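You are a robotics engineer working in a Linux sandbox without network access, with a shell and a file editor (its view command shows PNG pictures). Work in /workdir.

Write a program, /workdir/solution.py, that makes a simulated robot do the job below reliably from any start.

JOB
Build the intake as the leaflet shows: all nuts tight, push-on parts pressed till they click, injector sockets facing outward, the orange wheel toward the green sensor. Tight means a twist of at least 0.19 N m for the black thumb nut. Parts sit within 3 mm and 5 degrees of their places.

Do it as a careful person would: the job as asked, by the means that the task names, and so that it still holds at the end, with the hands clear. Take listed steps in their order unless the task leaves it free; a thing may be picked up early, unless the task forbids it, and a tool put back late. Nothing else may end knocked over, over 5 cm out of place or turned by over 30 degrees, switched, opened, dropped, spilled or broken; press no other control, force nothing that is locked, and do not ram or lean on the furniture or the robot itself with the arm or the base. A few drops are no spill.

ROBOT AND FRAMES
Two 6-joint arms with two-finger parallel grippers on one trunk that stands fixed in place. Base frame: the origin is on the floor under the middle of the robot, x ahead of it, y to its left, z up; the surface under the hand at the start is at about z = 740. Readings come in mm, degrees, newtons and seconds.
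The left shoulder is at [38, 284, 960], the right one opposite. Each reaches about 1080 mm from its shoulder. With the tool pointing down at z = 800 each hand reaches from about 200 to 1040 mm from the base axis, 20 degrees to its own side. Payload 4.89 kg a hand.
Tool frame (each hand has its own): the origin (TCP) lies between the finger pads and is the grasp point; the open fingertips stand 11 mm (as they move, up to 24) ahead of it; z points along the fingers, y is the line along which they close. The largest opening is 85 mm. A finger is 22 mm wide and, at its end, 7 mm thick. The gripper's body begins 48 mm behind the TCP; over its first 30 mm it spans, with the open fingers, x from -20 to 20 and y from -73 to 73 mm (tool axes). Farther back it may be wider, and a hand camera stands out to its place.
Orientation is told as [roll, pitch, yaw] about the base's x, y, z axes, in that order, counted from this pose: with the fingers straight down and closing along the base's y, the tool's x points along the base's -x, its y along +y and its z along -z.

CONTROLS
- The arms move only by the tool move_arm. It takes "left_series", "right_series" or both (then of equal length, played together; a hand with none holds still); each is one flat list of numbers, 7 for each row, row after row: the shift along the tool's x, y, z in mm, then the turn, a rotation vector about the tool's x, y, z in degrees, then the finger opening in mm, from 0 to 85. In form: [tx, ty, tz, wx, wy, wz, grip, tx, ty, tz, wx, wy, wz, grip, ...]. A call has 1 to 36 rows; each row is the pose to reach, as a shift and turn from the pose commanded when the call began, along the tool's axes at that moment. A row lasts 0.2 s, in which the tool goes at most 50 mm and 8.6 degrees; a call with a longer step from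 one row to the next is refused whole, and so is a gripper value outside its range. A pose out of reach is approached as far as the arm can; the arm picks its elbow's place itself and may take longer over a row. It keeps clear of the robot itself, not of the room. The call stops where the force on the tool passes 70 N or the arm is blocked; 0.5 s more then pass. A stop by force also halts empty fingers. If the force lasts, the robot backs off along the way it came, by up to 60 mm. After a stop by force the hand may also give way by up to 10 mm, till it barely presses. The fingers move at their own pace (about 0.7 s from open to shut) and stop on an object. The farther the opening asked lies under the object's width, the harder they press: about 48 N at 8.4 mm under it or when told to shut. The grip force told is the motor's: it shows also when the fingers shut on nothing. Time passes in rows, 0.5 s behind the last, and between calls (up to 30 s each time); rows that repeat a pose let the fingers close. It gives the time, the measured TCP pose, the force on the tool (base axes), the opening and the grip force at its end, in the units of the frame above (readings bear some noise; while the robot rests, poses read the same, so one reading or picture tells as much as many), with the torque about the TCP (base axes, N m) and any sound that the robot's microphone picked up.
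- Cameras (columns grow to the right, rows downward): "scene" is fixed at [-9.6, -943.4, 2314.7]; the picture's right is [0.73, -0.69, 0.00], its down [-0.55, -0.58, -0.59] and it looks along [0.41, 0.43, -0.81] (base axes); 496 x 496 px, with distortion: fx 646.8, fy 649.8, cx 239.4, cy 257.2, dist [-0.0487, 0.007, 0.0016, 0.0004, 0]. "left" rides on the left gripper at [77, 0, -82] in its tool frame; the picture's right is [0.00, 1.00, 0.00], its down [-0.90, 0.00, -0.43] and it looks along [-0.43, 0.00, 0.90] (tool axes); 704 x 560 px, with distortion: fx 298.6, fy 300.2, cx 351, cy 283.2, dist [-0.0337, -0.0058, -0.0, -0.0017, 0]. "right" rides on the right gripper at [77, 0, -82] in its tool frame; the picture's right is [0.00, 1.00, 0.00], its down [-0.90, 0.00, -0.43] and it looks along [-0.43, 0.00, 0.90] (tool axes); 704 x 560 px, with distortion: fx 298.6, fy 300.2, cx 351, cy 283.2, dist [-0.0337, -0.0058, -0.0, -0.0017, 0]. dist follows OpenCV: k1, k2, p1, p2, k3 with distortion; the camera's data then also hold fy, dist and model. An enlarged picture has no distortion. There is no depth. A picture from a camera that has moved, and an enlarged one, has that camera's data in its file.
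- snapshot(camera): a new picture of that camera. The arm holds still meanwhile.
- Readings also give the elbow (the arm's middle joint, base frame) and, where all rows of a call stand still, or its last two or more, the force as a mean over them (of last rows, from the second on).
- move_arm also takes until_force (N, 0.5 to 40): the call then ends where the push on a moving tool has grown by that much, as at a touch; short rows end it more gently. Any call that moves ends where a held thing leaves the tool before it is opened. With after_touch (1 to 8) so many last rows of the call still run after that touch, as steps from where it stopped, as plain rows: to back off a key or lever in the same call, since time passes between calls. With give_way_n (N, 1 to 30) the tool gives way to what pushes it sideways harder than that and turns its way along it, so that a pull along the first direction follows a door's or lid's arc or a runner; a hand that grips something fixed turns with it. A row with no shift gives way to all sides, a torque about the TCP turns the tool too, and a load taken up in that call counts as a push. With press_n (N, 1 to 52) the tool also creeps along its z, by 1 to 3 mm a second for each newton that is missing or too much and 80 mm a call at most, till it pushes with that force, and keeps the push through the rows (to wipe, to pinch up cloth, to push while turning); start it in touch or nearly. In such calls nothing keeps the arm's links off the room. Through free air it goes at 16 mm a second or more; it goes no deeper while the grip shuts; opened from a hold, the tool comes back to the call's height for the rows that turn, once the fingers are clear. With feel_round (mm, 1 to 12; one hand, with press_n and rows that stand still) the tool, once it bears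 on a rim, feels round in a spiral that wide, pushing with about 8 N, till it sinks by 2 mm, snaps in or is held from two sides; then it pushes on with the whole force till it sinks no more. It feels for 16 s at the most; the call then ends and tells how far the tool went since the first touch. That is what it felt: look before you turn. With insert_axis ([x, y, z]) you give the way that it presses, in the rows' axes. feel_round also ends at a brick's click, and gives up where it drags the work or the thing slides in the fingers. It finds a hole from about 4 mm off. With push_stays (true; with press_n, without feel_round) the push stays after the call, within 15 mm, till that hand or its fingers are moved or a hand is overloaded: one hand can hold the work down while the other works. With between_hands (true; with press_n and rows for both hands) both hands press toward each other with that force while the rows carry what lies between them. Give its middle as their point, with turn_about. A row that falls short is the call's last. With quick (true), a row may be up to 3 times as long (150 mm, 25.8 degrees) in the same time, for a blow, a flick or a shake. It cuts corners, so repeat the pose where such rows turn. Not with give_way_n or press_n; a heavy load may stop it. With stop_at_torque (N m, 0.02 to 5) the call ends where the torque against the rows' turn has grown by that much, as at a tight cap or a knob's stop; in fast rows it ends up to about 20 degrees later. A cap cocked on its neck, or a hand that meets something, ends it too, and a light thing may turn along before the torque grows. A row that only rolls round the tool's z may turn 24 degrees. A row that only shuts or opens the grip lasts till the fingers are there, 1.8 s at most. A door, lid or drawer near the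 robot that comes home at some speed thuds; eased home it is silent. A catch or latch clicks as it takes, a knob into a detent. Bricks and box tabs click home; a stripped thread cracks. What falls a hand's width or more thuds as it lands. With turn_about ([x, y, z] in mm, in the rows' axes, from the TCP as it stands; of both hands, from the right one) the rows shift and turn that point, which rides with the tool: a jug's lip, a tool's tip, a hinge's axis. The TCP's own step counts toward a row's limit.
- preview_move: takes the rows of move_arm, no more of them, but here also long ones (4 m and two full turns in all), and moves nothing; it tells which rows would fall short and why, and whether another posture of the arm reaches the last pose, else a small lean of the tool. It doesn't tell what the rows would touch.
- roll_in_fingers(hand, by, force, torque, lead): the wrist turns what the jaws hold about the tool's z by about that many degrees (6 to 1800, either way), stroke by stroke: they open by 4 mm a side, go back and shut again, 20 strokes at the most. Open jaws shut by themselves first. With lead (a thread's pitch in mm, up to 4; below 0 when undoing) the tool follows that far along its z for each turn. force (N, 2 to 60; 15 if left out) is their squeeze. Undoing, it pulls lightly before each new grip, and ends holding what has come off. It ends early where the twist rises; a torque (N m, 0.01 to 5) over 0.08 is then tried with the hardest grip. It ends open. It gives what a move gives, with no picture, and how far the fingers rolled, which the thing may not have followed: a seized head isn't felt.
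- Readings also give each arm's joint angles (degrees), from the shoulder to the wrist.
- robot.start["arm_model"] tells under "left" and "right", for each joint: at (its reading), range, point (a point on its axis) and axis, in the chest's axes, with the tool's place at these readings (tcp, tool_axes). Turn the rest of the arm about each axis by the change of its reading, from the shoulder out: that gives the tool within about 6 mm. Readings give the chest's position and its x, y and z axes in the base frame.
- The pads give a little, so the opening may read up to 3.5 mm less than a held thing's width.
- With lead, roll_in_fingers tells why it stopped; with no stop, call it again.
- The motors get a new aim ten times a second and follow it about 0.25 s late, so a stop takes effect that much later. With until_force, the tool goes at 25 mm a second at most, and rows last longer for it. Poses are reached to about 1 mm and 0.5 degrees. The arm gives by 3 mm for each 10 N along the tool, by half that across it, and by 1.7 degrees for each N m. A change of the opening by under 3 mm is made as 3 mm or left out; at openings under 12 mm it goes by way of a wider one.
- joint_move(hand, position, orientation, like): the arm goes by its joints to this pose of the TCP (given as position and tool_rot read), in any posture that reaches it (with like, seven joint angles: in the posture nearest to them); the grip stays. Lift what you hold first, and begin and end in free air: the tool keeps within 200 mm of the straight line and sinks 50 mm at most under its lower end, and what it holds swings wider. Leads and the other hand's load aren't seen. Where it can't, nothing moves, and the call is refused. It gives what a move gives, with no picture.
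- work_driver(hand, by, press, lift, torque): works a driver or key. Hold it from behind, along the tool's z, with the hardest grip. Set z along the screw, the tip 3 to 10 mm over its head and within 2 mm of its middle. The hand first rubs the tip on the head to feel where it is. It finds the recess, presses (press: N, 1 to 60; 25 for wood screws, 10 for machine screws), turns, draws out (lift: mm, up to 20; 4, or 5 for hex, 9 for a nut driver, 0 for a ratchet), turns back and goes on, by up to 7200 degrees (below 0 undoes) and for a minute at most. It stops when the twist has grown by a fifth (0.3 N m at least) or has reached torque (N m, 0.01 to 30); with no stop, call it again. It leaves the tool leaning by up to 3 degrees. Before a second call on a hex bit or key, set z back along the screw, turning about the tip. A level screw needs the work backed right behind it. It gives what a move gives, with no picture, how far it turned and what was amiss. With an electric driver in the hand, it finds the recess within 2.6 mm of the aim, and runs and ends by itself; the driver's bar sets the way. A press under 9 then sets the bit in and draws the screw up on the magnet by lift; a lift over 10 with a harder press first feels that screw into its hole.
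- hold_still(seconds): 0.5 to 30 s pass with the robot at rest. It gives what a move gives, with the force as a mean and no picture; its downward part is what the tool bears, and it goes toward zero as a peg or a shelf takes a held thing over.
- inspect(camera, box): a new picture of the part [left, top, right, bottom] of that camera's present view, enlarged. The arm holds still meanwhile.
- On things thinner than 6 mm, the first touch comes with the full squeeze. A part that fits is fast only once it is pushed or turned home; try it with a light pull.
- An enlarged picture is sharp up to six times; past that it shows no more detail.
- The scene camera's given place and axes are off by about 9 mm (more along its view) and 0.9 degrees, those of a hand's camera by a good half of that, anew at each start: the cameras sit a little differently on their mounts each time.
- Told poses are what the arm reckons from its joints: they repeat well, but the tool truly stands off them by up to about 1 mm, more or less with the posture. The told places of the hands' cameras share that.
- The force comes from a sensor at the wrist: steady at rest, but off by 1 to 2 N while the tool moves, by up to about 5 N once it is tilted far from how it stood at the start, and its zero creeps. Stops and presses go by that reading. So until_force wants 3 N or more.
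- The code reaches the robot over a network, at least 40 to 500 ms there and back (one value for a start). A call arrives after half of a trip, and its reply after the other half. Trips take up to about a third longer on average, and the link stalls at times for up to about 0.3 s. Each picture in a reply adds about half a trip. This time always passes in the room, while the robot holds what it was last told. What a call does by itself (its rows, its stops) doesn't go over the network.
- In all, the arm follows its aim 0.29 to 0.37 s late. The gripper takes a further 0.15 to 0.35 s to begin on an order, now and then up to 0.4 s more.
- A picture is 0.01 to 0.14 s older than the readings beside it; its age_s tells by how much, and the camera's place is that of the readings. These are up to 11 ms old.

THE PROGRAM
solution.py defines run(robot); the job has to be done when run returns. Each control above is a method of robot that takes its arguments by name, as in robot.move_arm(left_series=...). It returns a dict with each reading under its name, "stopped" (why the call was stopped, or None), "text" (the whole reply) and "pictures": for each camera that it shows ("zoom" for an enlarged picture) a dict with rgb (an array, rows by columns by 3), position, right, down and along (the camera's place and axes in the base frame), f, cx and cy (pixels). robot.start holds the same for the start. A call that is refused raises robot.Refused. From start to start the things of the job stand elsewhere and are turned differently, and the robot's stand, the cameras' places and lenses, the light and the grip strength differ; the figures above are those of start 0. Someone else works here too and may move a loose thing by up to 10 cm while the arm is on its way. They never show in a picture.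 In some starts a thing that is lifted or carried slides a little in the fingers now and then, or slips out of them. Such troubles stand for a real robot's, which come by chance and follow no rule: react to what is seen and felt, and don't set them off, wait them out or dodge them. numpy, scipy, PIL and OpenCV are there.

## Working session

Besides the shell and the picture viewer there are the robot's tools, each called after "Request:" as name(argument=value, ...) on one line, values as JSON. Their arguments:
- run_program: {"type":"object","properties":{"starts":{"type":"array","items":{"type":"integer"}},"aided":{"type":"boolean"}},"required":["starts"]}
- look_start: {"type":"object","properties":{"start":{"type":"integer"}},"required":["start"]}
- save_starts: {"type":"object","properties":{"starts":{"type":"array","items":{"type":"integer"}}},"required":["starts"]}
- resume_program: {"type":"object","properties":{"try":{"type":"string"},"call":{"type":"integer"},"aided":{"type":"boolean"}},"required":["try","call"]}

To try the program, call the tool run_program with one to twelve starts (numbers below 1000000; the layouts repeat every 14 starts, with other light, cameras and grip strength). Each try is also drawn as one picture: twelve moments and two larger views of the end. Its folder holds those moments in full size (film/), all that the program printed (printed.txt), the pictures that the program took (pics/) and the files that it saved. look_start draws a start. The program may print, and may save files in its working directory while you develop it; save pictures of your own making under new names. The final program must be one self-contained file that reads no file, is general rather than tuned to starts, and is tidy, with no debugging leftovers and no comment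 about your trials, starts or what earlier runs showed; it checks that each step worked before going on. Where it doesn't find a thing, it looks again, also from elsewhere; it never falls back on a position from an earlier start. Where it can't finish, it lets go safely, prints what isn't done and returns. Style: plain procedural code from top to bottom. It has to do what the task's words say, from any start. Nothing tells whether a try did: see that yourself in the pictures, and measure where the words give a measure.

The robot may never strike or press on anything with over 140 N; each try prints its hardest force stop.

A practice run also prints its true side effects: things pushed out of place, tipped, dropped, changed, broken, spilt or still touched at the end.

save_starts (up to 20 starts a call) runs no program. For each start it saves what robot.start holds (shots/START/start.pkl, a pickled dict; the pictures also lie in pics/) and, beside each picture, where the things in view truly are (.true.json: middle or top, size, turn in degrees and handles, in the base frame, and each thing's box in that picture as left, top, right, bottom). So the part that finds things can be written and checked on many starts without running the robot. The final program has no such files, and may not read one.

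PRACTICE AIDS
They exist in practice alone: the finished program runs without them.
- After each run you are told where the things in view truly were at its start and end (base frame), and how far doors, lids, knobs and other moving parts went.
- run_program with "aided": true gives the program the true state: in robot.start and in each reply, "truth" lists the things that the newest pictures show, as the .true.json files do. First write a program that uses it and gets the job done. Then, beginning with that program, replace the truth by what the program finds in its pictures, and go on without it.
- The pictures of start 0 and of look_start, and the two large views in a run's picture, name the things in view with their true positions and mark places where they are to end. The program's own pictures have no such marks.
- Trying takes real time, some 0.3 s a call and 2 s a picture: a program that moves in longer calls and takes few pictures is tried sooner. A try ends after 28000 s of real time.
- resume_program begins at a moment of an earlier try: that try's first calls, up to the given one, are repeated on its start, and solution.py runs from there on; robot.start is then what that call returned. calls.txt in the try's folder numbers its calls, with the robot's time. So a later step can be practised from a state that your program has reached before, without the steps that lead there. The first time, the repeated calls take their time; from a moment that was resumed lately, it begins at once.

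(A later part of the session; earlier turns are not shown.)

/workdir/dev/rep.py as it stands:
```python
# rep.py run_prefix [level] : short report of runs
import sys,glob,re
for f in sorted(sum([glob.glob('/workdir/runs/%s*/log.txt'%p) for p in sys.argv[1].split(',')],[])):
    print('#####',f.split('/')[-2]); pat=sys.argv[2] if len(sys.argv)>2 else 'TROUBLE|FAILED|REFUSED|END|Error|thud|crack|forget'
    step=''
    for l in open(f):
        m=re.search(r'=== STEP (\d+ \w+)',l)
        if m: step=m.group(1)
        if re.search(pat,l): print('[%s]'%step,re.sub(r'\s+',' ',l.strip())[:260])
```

```bash
cd /workdir && python dev/rep.py 016 'PRESS|grip .*->|TROUBLE|heard' | cut -c1-220 | head -150
```

```text
##### 016_start23
[0 injector] 42 129.4 grip 0 -> 16.8 force 46.7
[0 injector] 52 153.2 grip 0 -> 16.8 force 46.9
[0 injector] 71 185.7 PRESS 14.4/0 1.2/1 1.1/4 1.0/10 0.9/12 0.9/17 0.8/20 -0.3/24!snap -0.3/3 lat [1.1 0.1] [ 0.1 -2.1]
[1 injector] 83 212.8 grip 0 -> 16.8 force 46.7
[1 injector] 94 238.3 grip 0 -> 16.8 force 46.7
[1 injector] 113 268.8 PRESS 14.1/1 8.0/-0 5.7/0 2.4/0 1.6/3 1.6/6 1.5/11 1.4/14 0.4/19!snap 0.4/3 lat [ 0.6 -0.1] [-0.5 -1. ]
[1 injector] 119 279.2 grip 0 -> 16.8 force 46.8
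[1 injector] 126 291.8 grip 0 -> 16.8 force 47.0
[1 injector] 133 304.2 grip 0 -> 16.8 force 46.8
[2 injector] 146 332.5 grip 0 -> 16.8 force 46.7
[2 injector] 157 357.6 grip 0 -> 17.1 force 46.7
[2 injector] 171 381.6 PRESS 14.0/1 1.9/2 1.8/6 1.7/10 1.8/3 lat [0.5 0.5] [ 1.4 -1.5]
[2 injector] 185 402.4 PRESS 13.6/0 1.9/2 1.7/6 1.5/10 1.5/13 1.4/18 1.3/22 0.3/24!snap 0.4/3 lat [0.5 0.7] [-4.1 -0.5]
[3 injector] 196 428.2 grip 0 -> 16.8 force 46.8
[3 injector] 206 450.6 grip 0 -> 16.8 force 46.7
[3 injector] 225 481.8 PRESS 14.3/0 1.5/2 1.4/7 1.4/10 1.4/14 1.3/19 1.3/23 1.2/26 0.4/26!snap 0.4/4 lat [1.1 0.3] [-3.2 -0.3]
[4 rail] 236 507.7 grip 0 -> 19.9 force 46.9
[4 rail] 255 535.0 PRESS 13.8/-3 11.2/-3 10.0/-3 6.2/-2 5.0/0 1.1/-2 -0.6/-1 -0.8/5 -0.8/9 -0.8/13 -0.7/0 lat [ 0.1 -0.3] [ 2.4 -2.3]
[4 rail] 282 574.2 PRESS 14.0/0 0.1/1 0.0/4 0.0/9 0.0/13 -0.1/19 -0.1/22 -0.1/26 -0.1/27 -0.1/30 -0.1/34 -0.1/36 -0.1/39 -0.1/40 -0.1/44 -0.2/48 -0.2/49 -0.2/52 -0.2/54 -0.2/57 -0.2/59 -0.2/63 0.1/3 lat [-0.4 0.4] [-4. 1
[5 silver] 293 598.9 grip 0 -> 48.3 force 45.9
[5 silver] 309 623.0 PRESS 13.8/-1 -0.5/1 -0.5/3 -0.6/8 -0.7/10 -0.8/13 -0.9/18 -0.9/0 lat [0.1 0.2] [-2.5 -0.7]
[5 silver] 339 667.6 PRESS 14.5/-0 1.9/1 1.7/5 1.5/8 1.4/11 1.5/13 1.4/17 1.3/21 1.5/24 1.5/26 1.5/28 1.5/30 1.5/33 1.5/35 1.5/38 1.5/39 1.6/43 2.1/40 1.9/47 1.9/50 2.3/53 1.2/54 1.1/56 1.1/58 1.0/61 2.0/2 lat [-1.4 -1.5
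[5 silver] 340 668.8 TROUBLE the right arm did not get through: stopped in row 3 (right hand): the held thing left the tool; the commanded pose is now the measured one
[5 silver] 346 691.7 TROUBLE the silver trumpet is not where it seemed to be
[5 silver] 354 714.2 grip 0 -> 49.7 force 46.6
[5 silver] 398 773.0 PRESS 26.4/39 26.4/2 26.2/6 26.1/10 26.0/12 25.7/17 25.6/20 25.5/24 25.5/28 25.4/30 25.2/35 24.8/38 24.8/40 24.6/43 23.8/47 23.6/51 23.4/53 4.9/32 4.8/36 4.8/38 4.8/42 4.8/46 4.7/49 4.7/53 4.6/56 2.5
[5 silver] 415 798.0 PRESS 14.0/0 14.0/0 13.9/3 13.1/6 12.5/9 12.4/12 12.2/16 11.7/18 9.4/18 7.9/20 7.8/23 7.8/2 lat [ 1.9 -1.7] [ 0.4 -4.6]
[5 silver] 428 817.6 PRESS 13.8/-0 6.4/0 5.1/2 4.5/6 3.0/8 1.5/9 -0.1/10 -2.6/11 -1.6/3 lat [ 2.8 -2.7] [ 3.1 -4.3]
[5 silver] 429 818.7 TROUBLE the right arm did not get through: stopped in row 3 (right hand): the held thing left the tool; the commanded pose is now the measured one
[6 cover] 456 867.1 grip 0 -> 38.5 force 46.5
[6 cover] 467 884.2 PRESS 13.6/-4 9.9/-2 9.8/4 9.8/6 9.8/9 9.7/14 9.6/0 lat [0.5 0. ] [ 0.8 -1.2]
[6 cover] 478 897.6 PRESS 14.4/-2 10.1/-3 10.0/2 10.0/5 9.9/9 10.0/16 9.9/0 lat [-0. -0.] [-1.6 -1.4]
[6 cover] 489 911.1 PRESS 14.1/-2 9.8/-2 9.8/3 9.7/6 9.7/11 9.7/15 9.7/1 lat [ 0.2 -0.4] [-2. 1.6]
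[6 cover] 504 929.9 PRESS 14.0/-3 9.9/-4 7.0/-3 5.0/-3 2.1/-3 0.4/-2 0.0/2 -0.3/6 -0.3/10 -0.3/15 -0.3/-0 lat [ 1.5 -0.3] [-3. 1.1]
[6 cover] 532 971.4 PRESS 14.2/-1 -0.0/1 -0.1/5 -0.1/8 -0.1/11 -0.2/16 -0.2/20 -0.3/24 -0.0/25 -0.0/28 -0.0/31 -0.0/34 -0.2/36 -0.2/39 -0.2/41 -0.2/44 -0.2/46 -0.3/49 -0.3/52 -0.3/54 -0.4/57 -0.4/58 -0.4/61 0.2/2 lat [-1
[7 grey] 542 996.5 grip 0 -> 28.0 force 46.8
[7 grey] 556 1025.0 grip 0 -> 28.0 force 47.4
[7 grey] 573 1063.5 grip 0 -> 28.0 force 47.0
[7 grey] 586 1083.6 PRESS 13.8/0 7.7/-1 5.9/-1 2.8/0 1.8/2 1.7/7 1.6/11 1.8/1 lat [0.5 0.3] [-2.7 -0.4]
[7 grey] 601 1105.8 PRESS 14.1/-0 2.2/-0 2.1/4 2.0/8 2.0/11 1.9/16 1.9/19 1.8/24 1.1/24!snap 1.2/1 lat [-0.2 -0.1] [-2.8 -0.5]
[8 green] 612 1128.2 grip 0 -> 16.8 force 47.0
[8 green] 629 1168.7 grip 0 -> 16.8 force 46.9
[8 green] 642 1189.8 PRESS 14.4/0 6.5/-0 4.7/-0 2.0/1 1.9/4 1.8/8 1.8/11 1.8/1 lat [-0.5 0.4] [ 1.7 -1.3]
[8 green] 654 1207.5 PRESS 14.7/1 1.8/1 1.6/6 1.5/9 1.4/13 0.3/16!snap 0.4/3 lat [0.6 0.3] [-0.1 -1.8]
[9 restrictor] 664 1227.6 grip 0 -> 46.9 force 46.5
[9 restrictor] 671 1242.2 REPLY move_arm {'heard': 'thud, thud', 'stops so far': '1, the hardest at 71 N'}
[9 restrictor] 675 1248.6 TROUBLE the restrictor is gone
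[9 restrictor] 753 1422.9 TROUBLE the restrictor is not where it seemed to be
[9 restrictor] 828 1590.4 TROUBLE the restrictor is not where it seemed to be
[9 restrictor] 851 1637.5 TROUBLE the restrictor is not where it seemed to be
[9 restrictor] 874 1684.7 TROUBLE the restrictor is not where it seemed to be
[9 restrictor] 897 1731.9 TROUBLE the restrictor is not where it seemed to be
[10 throttle] 928 1810.8 grip 0 -> 47.6 force 46.7
[10 throttle] 940 1829.1 PRESS 14.4/-1 -1.9/-1 -4.3/-1 -4.6/-1 lat [ 0.7 -0.2] [ 1. -0.2]
[10 throttle] 949 1843.3 PRESS 14.2/-0 -2.0/0 -5.0/0 -5.8/0 lat [-0. -0.4] [0.6 0. ]
[10 throttle] 952 1847.0 TROUBLE the throttle does not sit right
[10 throttle] 958 1862.4 TROUBLE the throttle is not where it seemed to be
[10 throttle] 1017 2017.2 TROUBLE the throttle is not where it seemed to be
[10 throttle] 1073 2162.7 TROUBLE the throttle is gone
[10 throttle] 1129 2310.6 TROUBLE the throttle is gone
[10 throttle] 1185 2459.4 TROUBLE the throttle is gone
[10 throttle] 1293 2743.2 TROUBLE the throttle is gone
[11 filter] 1301 2766.2 grip 0 -> 40.2 force 38.2
[11 filter] 1302 2768.7 grip 60.0 -> 59.8 force 0.0
[11 filter] 1303 2770.0 TROUBLE the fingers missed the filter
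[11 filter] 1309 2780.0 grip 0 -> 40.2 force 38.4
[11 filter] 1310 2782.3 grip 60.0 -> 59.8 force 0.1
[11 filter] 1311 2783.5 TROUBLE the fingers missed the filter
[11 filter] 1317 2792.9 grip 0 -> 39.2 force 43.3
[11 filter] 1318 2795.2 grip 60.0 -> 60.5 force 0.1
[11 filter] 1319 2796.5 TROUBLE the fingers missed the filter
[11 filter] 1325 2805.8 grip 0 -> 39.9 force 39.2
[11 filter] 1326 2808.3 grip 60.0 -> 59.8 force 0.1
[11 filter] 1327 2809.6 TROUBLE the fingers missed the filter
[11 filter] 1333 2818.8 grip 0 -> 39.5 force 41.5
[11 filter] 1334 2821.3 grip 60.0 -> 60.5 force 0.1
[11 filter] 1335 2822.6 TROUBLE the fingers missed the filter
[11 filter] 1341 2832.5 grip 0 -> 39.9 force 40.1
[11 filter] 1342 2834.8 grip 60.0 -> 59.5 force 0.1
[11 filter] 1343 2836.0 TROUBLE the fingers missed the filter
[11 filter] 1349 2845.3 grip 0 -> 39.9 force 40.4
[11 filter] 1350 2847.6 grip 60.0 -> 59.8 force 0.2
[11 filter] 1351 2848.9 TROUBLE the fingers missed the filter
[11 filter] 1357 2858.2 grip 0 -> 40.2 force 38.7
[11 filter] 1358 2860.7 grip 60.0 -> 59.8 force 0.1
[11 filter] 1359 2862.0 TROUBLE the fingers missed the filter
##### 016_start32
[0 injector] 42 122.5 grip 0 -> 16.8 force 60.5
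[0 injector] 53 147.5 grip 0 -> 17.2 force 60.7
[0 injector] 71 177.2 PRESS 14.1/0 0.6/1 0.5/3 0.4/10 0.4/13 0.3/19 0.2/23 -0.6/25!snap -0.6/2 lat [0.8 0.4] [1.7 3.1]
[1 injector] 83 201.4 grip 0 -> 16.8 force 60.8
[1 injector] 93 222.3 grip 0 -> 16.8 force 60.3
[1 injector] 107 246.8 PRESS 14.0/1 1.3/2 1.3/5 1.2/11 1.2/15 1.1/20 0.3/22!snap 0.3/3 lat [ 0.1 -0. ] [-1.6 -2. ]
[1 injector] 113 256.7 grip 0 -> 16.8 force 60.8
[1 injector] 120 268.8 grip 0 -> 16.8 force 60.5
[1 injector] 127 281.2 grip 0 -> 16.8 force 61.1
[2 injector] 139 306.9 grip 0 -> 16.8 force 60.6
[2 injector] 150 331.6 grip 0 -> 17.2 force 60.5
[2 injector] 164 353.8 PRESS 14.4/1 1.0/1 0.9/6 0.9/10 1.0/3 lat [0.4 0.6] [-0.7 -1.1]
[2 injector] 177 372.3 PRESS 13.4/0 1.8/1 1.7/6 1.6/10 1.5/14 1.5/20 0.4/23!snap 0.6/3 lat [0. 0.1] [-3.2 -3.4]
[3 injector] 188 395.8 grip 0 -> 16.8 force 60.7
[3 injector] 199 419.1 grip 0 -> 16.8 force 60.6
[3 injector] 216 447.8 PRESS 14.2/0 1.5/1 1.5/7 1.4/11 1.4/15 1.3/21 1.3/23 1.3/27 1.2/32 0.2/31!snap 0.2/3 lat [0. 0.3] [-3.1 -1.5]
[4 rail] 227 471.2 grip 0 -> 20.0 force 60.8
[4 rail] 237 486.9 PRESS 14.1/-1 -0.6/2 -0.7/7 -0.8/10 -0.8/16 -0.8/-0 lat [ 0.2 -0. ] [-0.8 1.6]
[4 rail] 262 520.8 PRESS 13.8/0 -0.8/2 -0.8/7 -0.9/13 -0.9/17 -0.9/22 -0.9/25 -0.9/28 -0.9/30 -0.9/33 -0.9/37 -0.9/39 -1.0/43 -1.0/45 -1.0/48 -1.0/52 -1.0/54 -1.0/58 -1.0/60 -1.0/64 -0.7/4 lat [-0.5 -0.3] [-3.8 2.2]
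[5 silver] 273 542.8 grip 0 -> 49.6 force 60.5
[5 silver] 285 563.0 PRESS 13.5/1 -0.5/1 -0.5/4 -0.5/9 -0.6/13 -0.7/18 -0.7/4 lat [0.2 0.3] [-2.8 1.9]
[5 silver] 313 602.5 PRESS 14.0/1 -0.4/3 -0.5/8 -0.5/12 -0.5/15 -0.6/21 -0.6/24 -0.6/26 -0.6/28 -0.3/31 -0.4/33 -0.3/37 -0.3/39 -0.3/42 -0.4/44 -0.4/47 -0.4/50 -0.5/52 -1.6/54 -1.6/56 -1.7/59 -1.7/60 -1.8/64 -0.5/4 lat [
[5 silver] 314 603.3 TROUBLE the right arm did not get through: stopped in row 1 (right hand): the held thing left the tool; the commanded pose is now the measured one
[5 silver] 320 625.4 TROUBLE the silver trumpet is not where it seemed to be
[5 silver] 328 645.4 grip 0 -> 48.4 force 59.5
[5 silver] 340 660.0 TROUBLE the right arm did not get through: None
[5 silver] 341 664.5 TROUBLE the right arm did not get through: None
[5 silver] 355 693.5 grip 0 -> 49.6 force 59.7
[5 silver] 383 725.8 PRESS 29.0/51 26.1/48 26.8/4 26.6/8 26.5/12 26.4/18 26.3/22 26.3/26 25.9/31 25.9/35 25.9/41 25.9/45 25.8/49 25.8/53 25.7/58 25.7/62 25.7/66 26.7/2 26.6/7 lat [ 0.6 -0.4] [-7.4 1.2]
[5 silver] 386 729.1 TROUBLE the left arm did not get through: stopped in row 2 (left hand): the force on the tool passed its limit at 70 N (the readings are from after the stop); the commanded pose is now the measured o
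[5 silver] 400 754.3 grip 0 -> 49.6 force 60.3
[5 silver] 430 790.2 PRESS 28.0/50 28.5/5 28.5/8 28.4/12 28.4/18 28.3/21 28.2/27 28.0/30 28.0/36 28.0/40 28.0/45 27.8/49 27.8/55 27.7/57 27.3/61 26.3/65 26.2/69 26.3/6 26.4/6 lat [ 1.5 -0.5] [-7.6 -3.3]
[5 silver] 442 799.3 TROUBLE the left arm did not get through: stopped in row 2 (left hand): the force on the tool passed its limit at 79 N (the readings are from after the stop); the commanded pose is now the measured o
[5 silver] 456 824.5 grip 0 -> 48.4 force 59.8
[5 silver] 472 848.4 PRESS 24.6/1 14.6/-0 -0.2/1 -0.2/4 -0.2/10 -0.3/13 -0.3/19 -0.4/23 -0.7/26 -1.7/26 -3.0/26 -3.0/1 lat [ 0.5 -0.1] [-3.6 1.3]
[5 silver] 486 867.5 PRESS 13.7/1 6.0/1 5.5/6 5.0/9 4.5/12 4.5/16 4.4/21 4.3/26 4.7/3 lat [2.2 1.8] [0.4 2.6]
[5 silver] 499 886.0 PRESS 13.6/0 5.6/2 5.4/5 5.4/10 5.1/13 4.5/17 4.2/20 4.1/24 4.5/7 lat [2. 1.6] [-3. 2.2]
[6 cover] 510 908.8 grip 0 -> 40.0 force 61.1
[6 cover] 522 925.8 PRESS 14.6/-0 12.9/-1 11.7/2 11.3/6 11.1/10 9.8/11 9.5/15 9.5/0 lat [-0.4 -2. ] [-3. -1.9]
[6 cover] 536 940.0 PRESS 14.1/-2 13.8/-1 12.7/2 12.3/6 11.6/8 11.2/13 11.1/-1 lat [ 0.1 -0.7] [-2.4 -3.8]
[6 cover] 547 952.3 PRESS 14.4/-1 13.6/-1 12.8/3 11.7/6 11.0/8 10.3/13 10.5/1 lat [ 0.1 -1.4] [-2.1 -3.7]
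[6 cover] 558 964.5 PRESS 14.8/-0 14.2/-2 13.3/2 12.9/6 12.9/11 12.9/15 12.8/0 lat [1. 0.2] [-0.9 -1. ]
[6 cover] 569 976.8 PRESS 14.5/-1 13.9/-2 13.2/2 12.7/6 12.7/12 12.7/15 12.9/1 lat [ 0.3 -0.4] [-1.9 -2.2]
[6 cover] 580 989.0 PRESS 14.4/-2 13.5/-1 13.0/2 11.6/6 11.1/10 10.8/14 10.4/0 lat [-0.1 -0.9] [0.1 3.2]
[6 cover] 591 1001.2 PRESS 14.5/-0 13.4/-0 13.0/3 13.0/8 13.0/12 13.0/18 13.2/1 lat [-0.1 -0. ] [1.1 2.8]
[6 cover] 601 1012.1 PRESS 14.6/-2 14.0/-0 13.0/2 12.8/6 12.8/12 12.8/1 lat [-0.1 -0.2] [-1.1 -0.8]
[6 cover] 602 1013.9 TROUBLE the cover does not go in
[6 cover] 613 1032.2 TROUBLE the cover is not where it seemed to be
```

```bash
cd /workdir && wc -l src/*.py dev/*.py && cat src/60_handling.py
```

```text
    16 src/00_header.py
   177 src/10_geometry.py
   147 src/20_shapes.py
   138 src/30_arm.py
   266 src/40_vision.py
    84 src/45_finding.py
   302 src/50_planning.py
   202 src/55_looking.py
   258 src/60_handling.py
    99 src/70_job.py
    39 dev/ba.py
    15 dev/ba2.py
    75 dev/base0.py
    35 dev/cal3.py
     6 dev/data.py
    93 dev/dims.py
    19 dev/e1.py
    40 dev/e2.py
    14 dev/e3.py
     7 dev/ed.py
   101 dev/hooks.py
    39 dev/lib.py
    24 dev/meas.py
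    13 dev/mosaic.py
   164 dev/old_geometry.py
    77 dev/old_shapes.py
    50 dev/p0.py
    18 dev/p1.py
    19 dev/p2.py
    31 dev/p3.py
    11 dev/refcal.py
     9 dev/rep.py
     6 dev/show.py
     5 dev/showp.py
    25 dev/sv.py
     9 dev/t_cal.py
    14 dev/t_find.py
    24 dev/t_plan.py
    49 dev/tune.py
    19 dev/x1.py
  2739 total
# ---------------------------------------------------------------- handling the parts

# The push-on parts: the height of their top, and the opening at which the fingertips bear on it.
PUSH_ON = {'injector': (52, 0), 'grey sensor': (25, 0), 'green sensor': (26, 0), 'restrictor': (62, 30),
           'throttle': (36.2, 30), 'filter': (54, 24)}
# Parts may touch from this height over their seats on, and are jammed if they stay higher than that.
ENTRY, JAMMED = 12, 3.3
NUT_TORQUE = 0.3
NUDGES = [(0, 0), (0, 0), (1.2, 0), (-1.2, 0), (0, 1.2), (0, -1.2), (2.4, 0), (-2.4, 0)]


def held_pose(hand):
    return hand['tool'] @ hand['hold']


def grasp(hand, thing, T, width):
    """Come down on a part with the open fingers and shut them on it."""
    start = hand['aim']
    if not feel_to(hand, T, 8) or norm((hand['tool'] - T)[:3, 3]) < 2:
        opening, error = hand['grip'], inv(hand['tool']) @ T
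        set_grip(hand, 0)
        if abs(hand['opening'] + 1 - width) < 4:
            hold = pose(error[:3, 3] * [1, 0, 1], rot(rotvec(error) * Y)) @ inv(T) @ thing['pose']
            hand.update(held=thing, hold=hold, width=hand['opening'])
            thing['hand'] = hand['name']
            return
        set_grip(hand, opening)
    move_straight(hand, start)
    raise Trouble(f'the fingers missed the {thing["kind"]}')


def pick_up(thing, leg):
    hand, T = leg['hand'], thing['pose'] @ leg['hold']
    park(other(hand))
    set_grip(hand, leg['width'] + 2 * leg['pick_room'][0])
    travel(hand, backed_off(T, 22))
    grasp(hand, thing, T, leg['width'])
    move_straight(hand, backed_off(T, 25), 12)


def let_go(hand, gap):
    """Open the fingers and lift them off the part."""
    thing, hand['held'] = hand['held'], None
    thing.update(pose=held_pose(hand), hand=None)
    set_grip(hand, hand['width'] + 1 + 2 * gap)
    move_straight(hand, backed_off(hand['aim'], 28), 12)


def look_at_held(hand):
    """Measure how the part lies in the fingers; it may have slid or swung between the pads. Gives the picture."""
    kind = hand['held']['kind']
    m = model(kind)
    view = take_view(hand, apply(held_pose(hand), m['centre'] * 0.6), m['radius'] + 18)
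    pivoted = dict(m, centre=apply(inv(hand['hold']), (fingertip(hand['width']) - 5) * Z))
    spin = 7 if kind in ('injector', 'throttle') else 0.3
    fits = [fit_edges(pivoted, view['tool'] @ hand['hold'], [view], give, (), view['tool'][:3, :3], count)
            for give, count in (((0.6, 0.25, 0.6, 0.3, 1, spin), 1500), ((1.5, 0.3, 5, 0.5, 7, spin), 15000))]
    T, quality = fits[1] if fits[1][1] > fits[0][1] + 0.1 else fits[0]
    if quality > 0.25:
        hand['hold'] = inv(view['tool']) @ T
    return view


def put_down(hand, goal, gap):
    """Set the held part on the table."""
    travel(hand, shifted(goal, 25 * Z) @ inv(hand['hold']))
    look_at_held(hand)
    T = goal @ inv(hand['hold'])
    move_straight(hand, shifted(T, 12 * Z))
    if not feel_to(hand, shifted(T, -8 * Z), 4):
        raise Trouble('the table was not felt')
    thing = hand['held']
    let_go(hand, gap)
    thing['pose'] = on_the_table(thing['kind'], thing['pose'])


def hand_over(giver, leg):
    """Pass the held part to the other hand."""
    taker, thing = leg['hand'], giver['held']
    m = model(thing['kind'])
    place = meeting(giver, inv(giver['hold']), leg['hold'])
    if place is None:
        raise Trouble('the hands cannot meet')
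    travel(giver, place @ inv(giver['hold']))
    look_at_held(giver)
    set_grip(taker, leg['width'] + 11)
    travel(taker, held_pose(giver) @ leg['hold'] @ pose(-110 * Z))
    move_straight(taker, held_pose(giver) @ leg['hold'] @ pose(-38 * Z))
    view = take_view(taker, apply(held_pose(giver), m['centre']), m['radius'] + 15)
    thing['pose'], quality = fit_edges(m, held_pose(giver), [view], (1.2, 1.2, 0.8, 1, 1, 3), (), taker['tool'][:3, :3], 3000)
    T = thing['pose'] @ leg['hold']
    try:
        move_straight(taker, T @ pose(-30 * Z))
        grasp(taker, thing, T, leg['width'])
    except Trouble:
        move_straight(taker, T @ pose(-110 * Z))
        raise
    giver['held'] = None
    set_grip(giver, giver['width'] + 10)
    move_straight(giver, giver['aim'] @ pose(-110 * Z))
    park(giver)


def line_up(hand, support, place, first):
    """Bring the held part over its place on the support, by sight. Gives the seat's pose as this arm finds it."""
    thing, seat = hand['held'], support['pose'] @ place
    above = (ENTRY + 7) * Z
    for again in range(3):
        T = shifted(seat, above) @ inv(hand['hold'])
        if not in_range(joints_for(hand, T)) or lean(T) > 35:
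            raise Trouble(f'the {thing["kind"]} has swung too far in the fingers')
        (travel if first and not again else move_straight)(hand, T)
        views = [look_at_held(hand), take_view(hand)]
        known = others(support) + [dict(thing, pose=views[0]['tool'] @ hand['hold'])]
        found, quality = fit_edges(model(support['kind']), support['pose'], views[::-1], (1.2, 1.2, 0.7, 0.2, 0.2, 0.3), known, count=300)
        seat = (found if quality > 0.2 else support['pose']) @ place
        if same_pose(thing['kind'], shifted(seat, above), held_pose(hand), 3, 3):
            break
    return seat


def press(hand, home, force):
    """Push the tool down to `home`, yielding sideways, till it clicks, jams, slides or bears the force."""
    move_straight(hand, shifted(home, (ENTRY + 2) * Z))
    rest, world['clicks'] = hand['force'], 0
    feel_to(hand, shifted(home, -2 * Z), 4)
    for _ in range(40):
        push, height = hand['force'] - rest, (hand['tool'] - home)[2, 3]
        if world['clicks'] or height < -2.5 or push[2] > (force if height < JAMMED else min(force, 22)):
            break
        step = np.r_[np.clip(0.13 * push[:2], -1, 1), -2.5 if push[2] < 20 else -1.6]
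        if send(hand, [shifted(hand['aim'], step)] * 2):
            break
    send(hand, line(hand['aim'], shifted(hand['tool'], -0.5 * Z), 6))


def press_on_top(hand, thing, seat):
    """Press a part that the fingers could not push home with the fingertips from above."""
    height, opening = PUSH_ON[thing['kind']]
    poses = seat @ pinch(height, opening, ANY_SPIN, (0, -7.5, 7.5, -15, 15), (0,))[0][0]
    cost = stance_cost(hand, poses) + lean(poses) / 3 + norm(rotvec(inv(hand['aim']) @ poses), axis=1) / 30
    maps = [widened(height_map(thing), room[1]) for room in ROOMS]
    for i in np.argsort(cost):
        if cost[i] < np.inf and room_at(poses[i], opening, maps):
            move_straight(hand, shifted(poses[i], 25 * Z) if (hand['aim'] - poses[i])[2, 3] > 10 else shifted(hand['aim'], 25 * Z))
            set_grip(hand, opening)
            press(hand, poses[i], 60)
            move_straight(hand, shifted(hand['aim'], 22 * Z), 12)
            set_grip(hand, hand['width'] + 10)
            return


def start_thread(hand, home):
    """Set the nut on its stud and give it a first turn under a light push. Tells whether it then holds."""
    move_straight(hand, shifted(home, ENTRY * Z))
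    feel_to(hand, shifted(home, -2 * Z), 4)
    room = min(170, JOINT_HIGH[5] - 5 + hand['side'] * joints_for(hand, hand['aim'])[5])
    nut = pose((hand['aim'] @ hand['hold'])[:3, 3])
    send(hand, [nut @ pose(-(1.5 + a / 360) * Z, rot(-a * Z)) @ inv(nut) @ hand['aim'] for a in np.linspace(0, room, 23)])
    turned = hand['aim']
    caught = feel_to(hand, shifted(turned, 7 * Z), 7)
    if caught:
        send(hand, line(hand['aim'], shifted(turned, 1.5 * Z)))
    return caught


def tighten(hand):
    """Run the nut down its stud. Tells whether it came tight."""
    thing, hand['held'] = hand['held'], None
    set_grip(hand, hand['width'] + 9)
    aside = apply(hand['hold'], 9.6 * Z)[0] * X
    move_straight(hand, hand['aim'] @ pose(aside))
    hand['hold'] = shifted(hand['hold'], -aside)
    for _ in range(5):
        reply = take_readings(world['robot'].roll_in_fingers(hand=hand['name'], by=1080, lead=1.0, torque=NUT_TORQUE))
        hand.update(aim=hand['tool'], grip=hand['opening'])
        if reply['stopped']:
            break
    thing.update(pose=held_pose(hand), hand=None)
    move_straight(hand, shifted(hand['aim'], 28 * Z), 12)
    return 'torque asked' in (reply['stopped'] or '')


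def insert(hand, support, place, gap):
    """Put the held part in its place, make it fast and let go of it. Gives the seat's pose."""
    thing = hand['held']
    kind = thing['kind']
    for attempt, nudge in enumerate(NUDGES):
        seat = line_up(hand, support, place, attempt == 0)
        home = seat @ inv(hand['hold'])
        home = shifted(home, home[:3, :2] @ nudge * [1, 1, 0])
        if kind == 'nut':
            if start_thread(hand, home):
                if not tighten(hand):
                    raise Trouble('the nut did not come tight')
                return seat
        else:
            press(hand, home, 42 if kind in PUSH_ON else 14)
            if kind in PUSH_ON and not world['clicks']:
                look_at_held(hand)
            if world['clicks'] or (held_pose(hand) - seat)[2, 3] < JAMMED:
                let_go(hand, gap)
                if kind in PUSH_ON and not world['clicks']:
                    press_on_top(hand, thing, seat)
                return seat
        move_straight(hand, shifted(hand['aim'], 12 * Z), 4)
    raise Trouble(f'the {kind} does not go in')


def check_seated(hand, thing, seat, gap):
    """Look whether a part that has been let go sits in its place; turn it if it faces the wrong way."""
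    kind, m = thing['kind'], model(thing['kind'])
    turnable = kind in PUSH_ON and kind not in ROUND
    for tries in range(4):
        view = take_view(hand, apply(seat, m['centre']), m['radius'] + 18)
        T, quality = fit_edges(m, seat, [view], (0.5, 0.5, 3, 1, 1, 8 if turnable else 0.4), others(thing), count=4000)
        thing['pose'], twist = T, heading((inv(seat) @ T)[:3, 0])
        if quality < 0.35 or not same_pose(kind, T @ turn(-twist * Z), seat, 2.8, 4):
            raise Trouble(f'the {kind} does not sit right')
        if not turnable or abs(twist) < 2.5 or tries == 3:
            break
        straight = seat @ inv(hand['hold'])
        twisted = seat @ turn(twist * Z) @ inv(hand['hold'])
        move_straight(hand, backed_off(twisted, 25))
        grasp(hand, thing, twisted, hand['width'] + 0.5)
        send(hand, between(twisted, straight, np.linspace(0.2, 1 + 0.2 * tries, 5)))
        let_go(hand, gap)
    thing.update(pose=shifted(T, (seat - T)[2, 3] * Z) if kind == 'cover' else seat, loose=False)


def lay_aside(hand):
    """Put the held part down at a free spot, as it rests or else as it is held."""
    kind, heights = hand['held']['kind'], height_map()
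    maps = [widened(heights, room[1]) for room in ROOMS]
    as_held = on_the_table(kind, pose(R=held_pose(hand)[:3, :3]) @ pose(-model(kind)['centre']))
    fallback = [pose(spot * [1, 1, 0]) @ spins(30) @ as_held for spot, _ in free_spots(heights, 6)]
    for goals in itertools.chain(resting_goals(kind, heights), fallback):
        T = goals @ inv(hand['hold'])
        cost = stance_cost(hand, T) + np.where(lean(T) < 63, lean(T) / 30, np.inf)
        for i in np.argsort(cost)[:4]:
            if cost[i] < np.inf and room_at(T[i], hand['width'], maps):
                return put_down(hand, goals[i], 5)
    raise Trouble(f'there is no room for the {kind}')


def recover():
    """After trouble: give up parts that have slipped out, and put down those still held."""
    for hand in world['hands']:
        hand['aim'] = hand['tool']
        if hand['held'] and hand['opening'] < hand['width'] - 6:
            thing, hand['held'] = hand['held'], None
            thing['pose'] = held_pose(hand)
            forget(thing)
            set_grip(hand, 40)
    for hand in world['hands']:
        if hand['held']:
            park(other(hand))
            lay_aside(hand)
```

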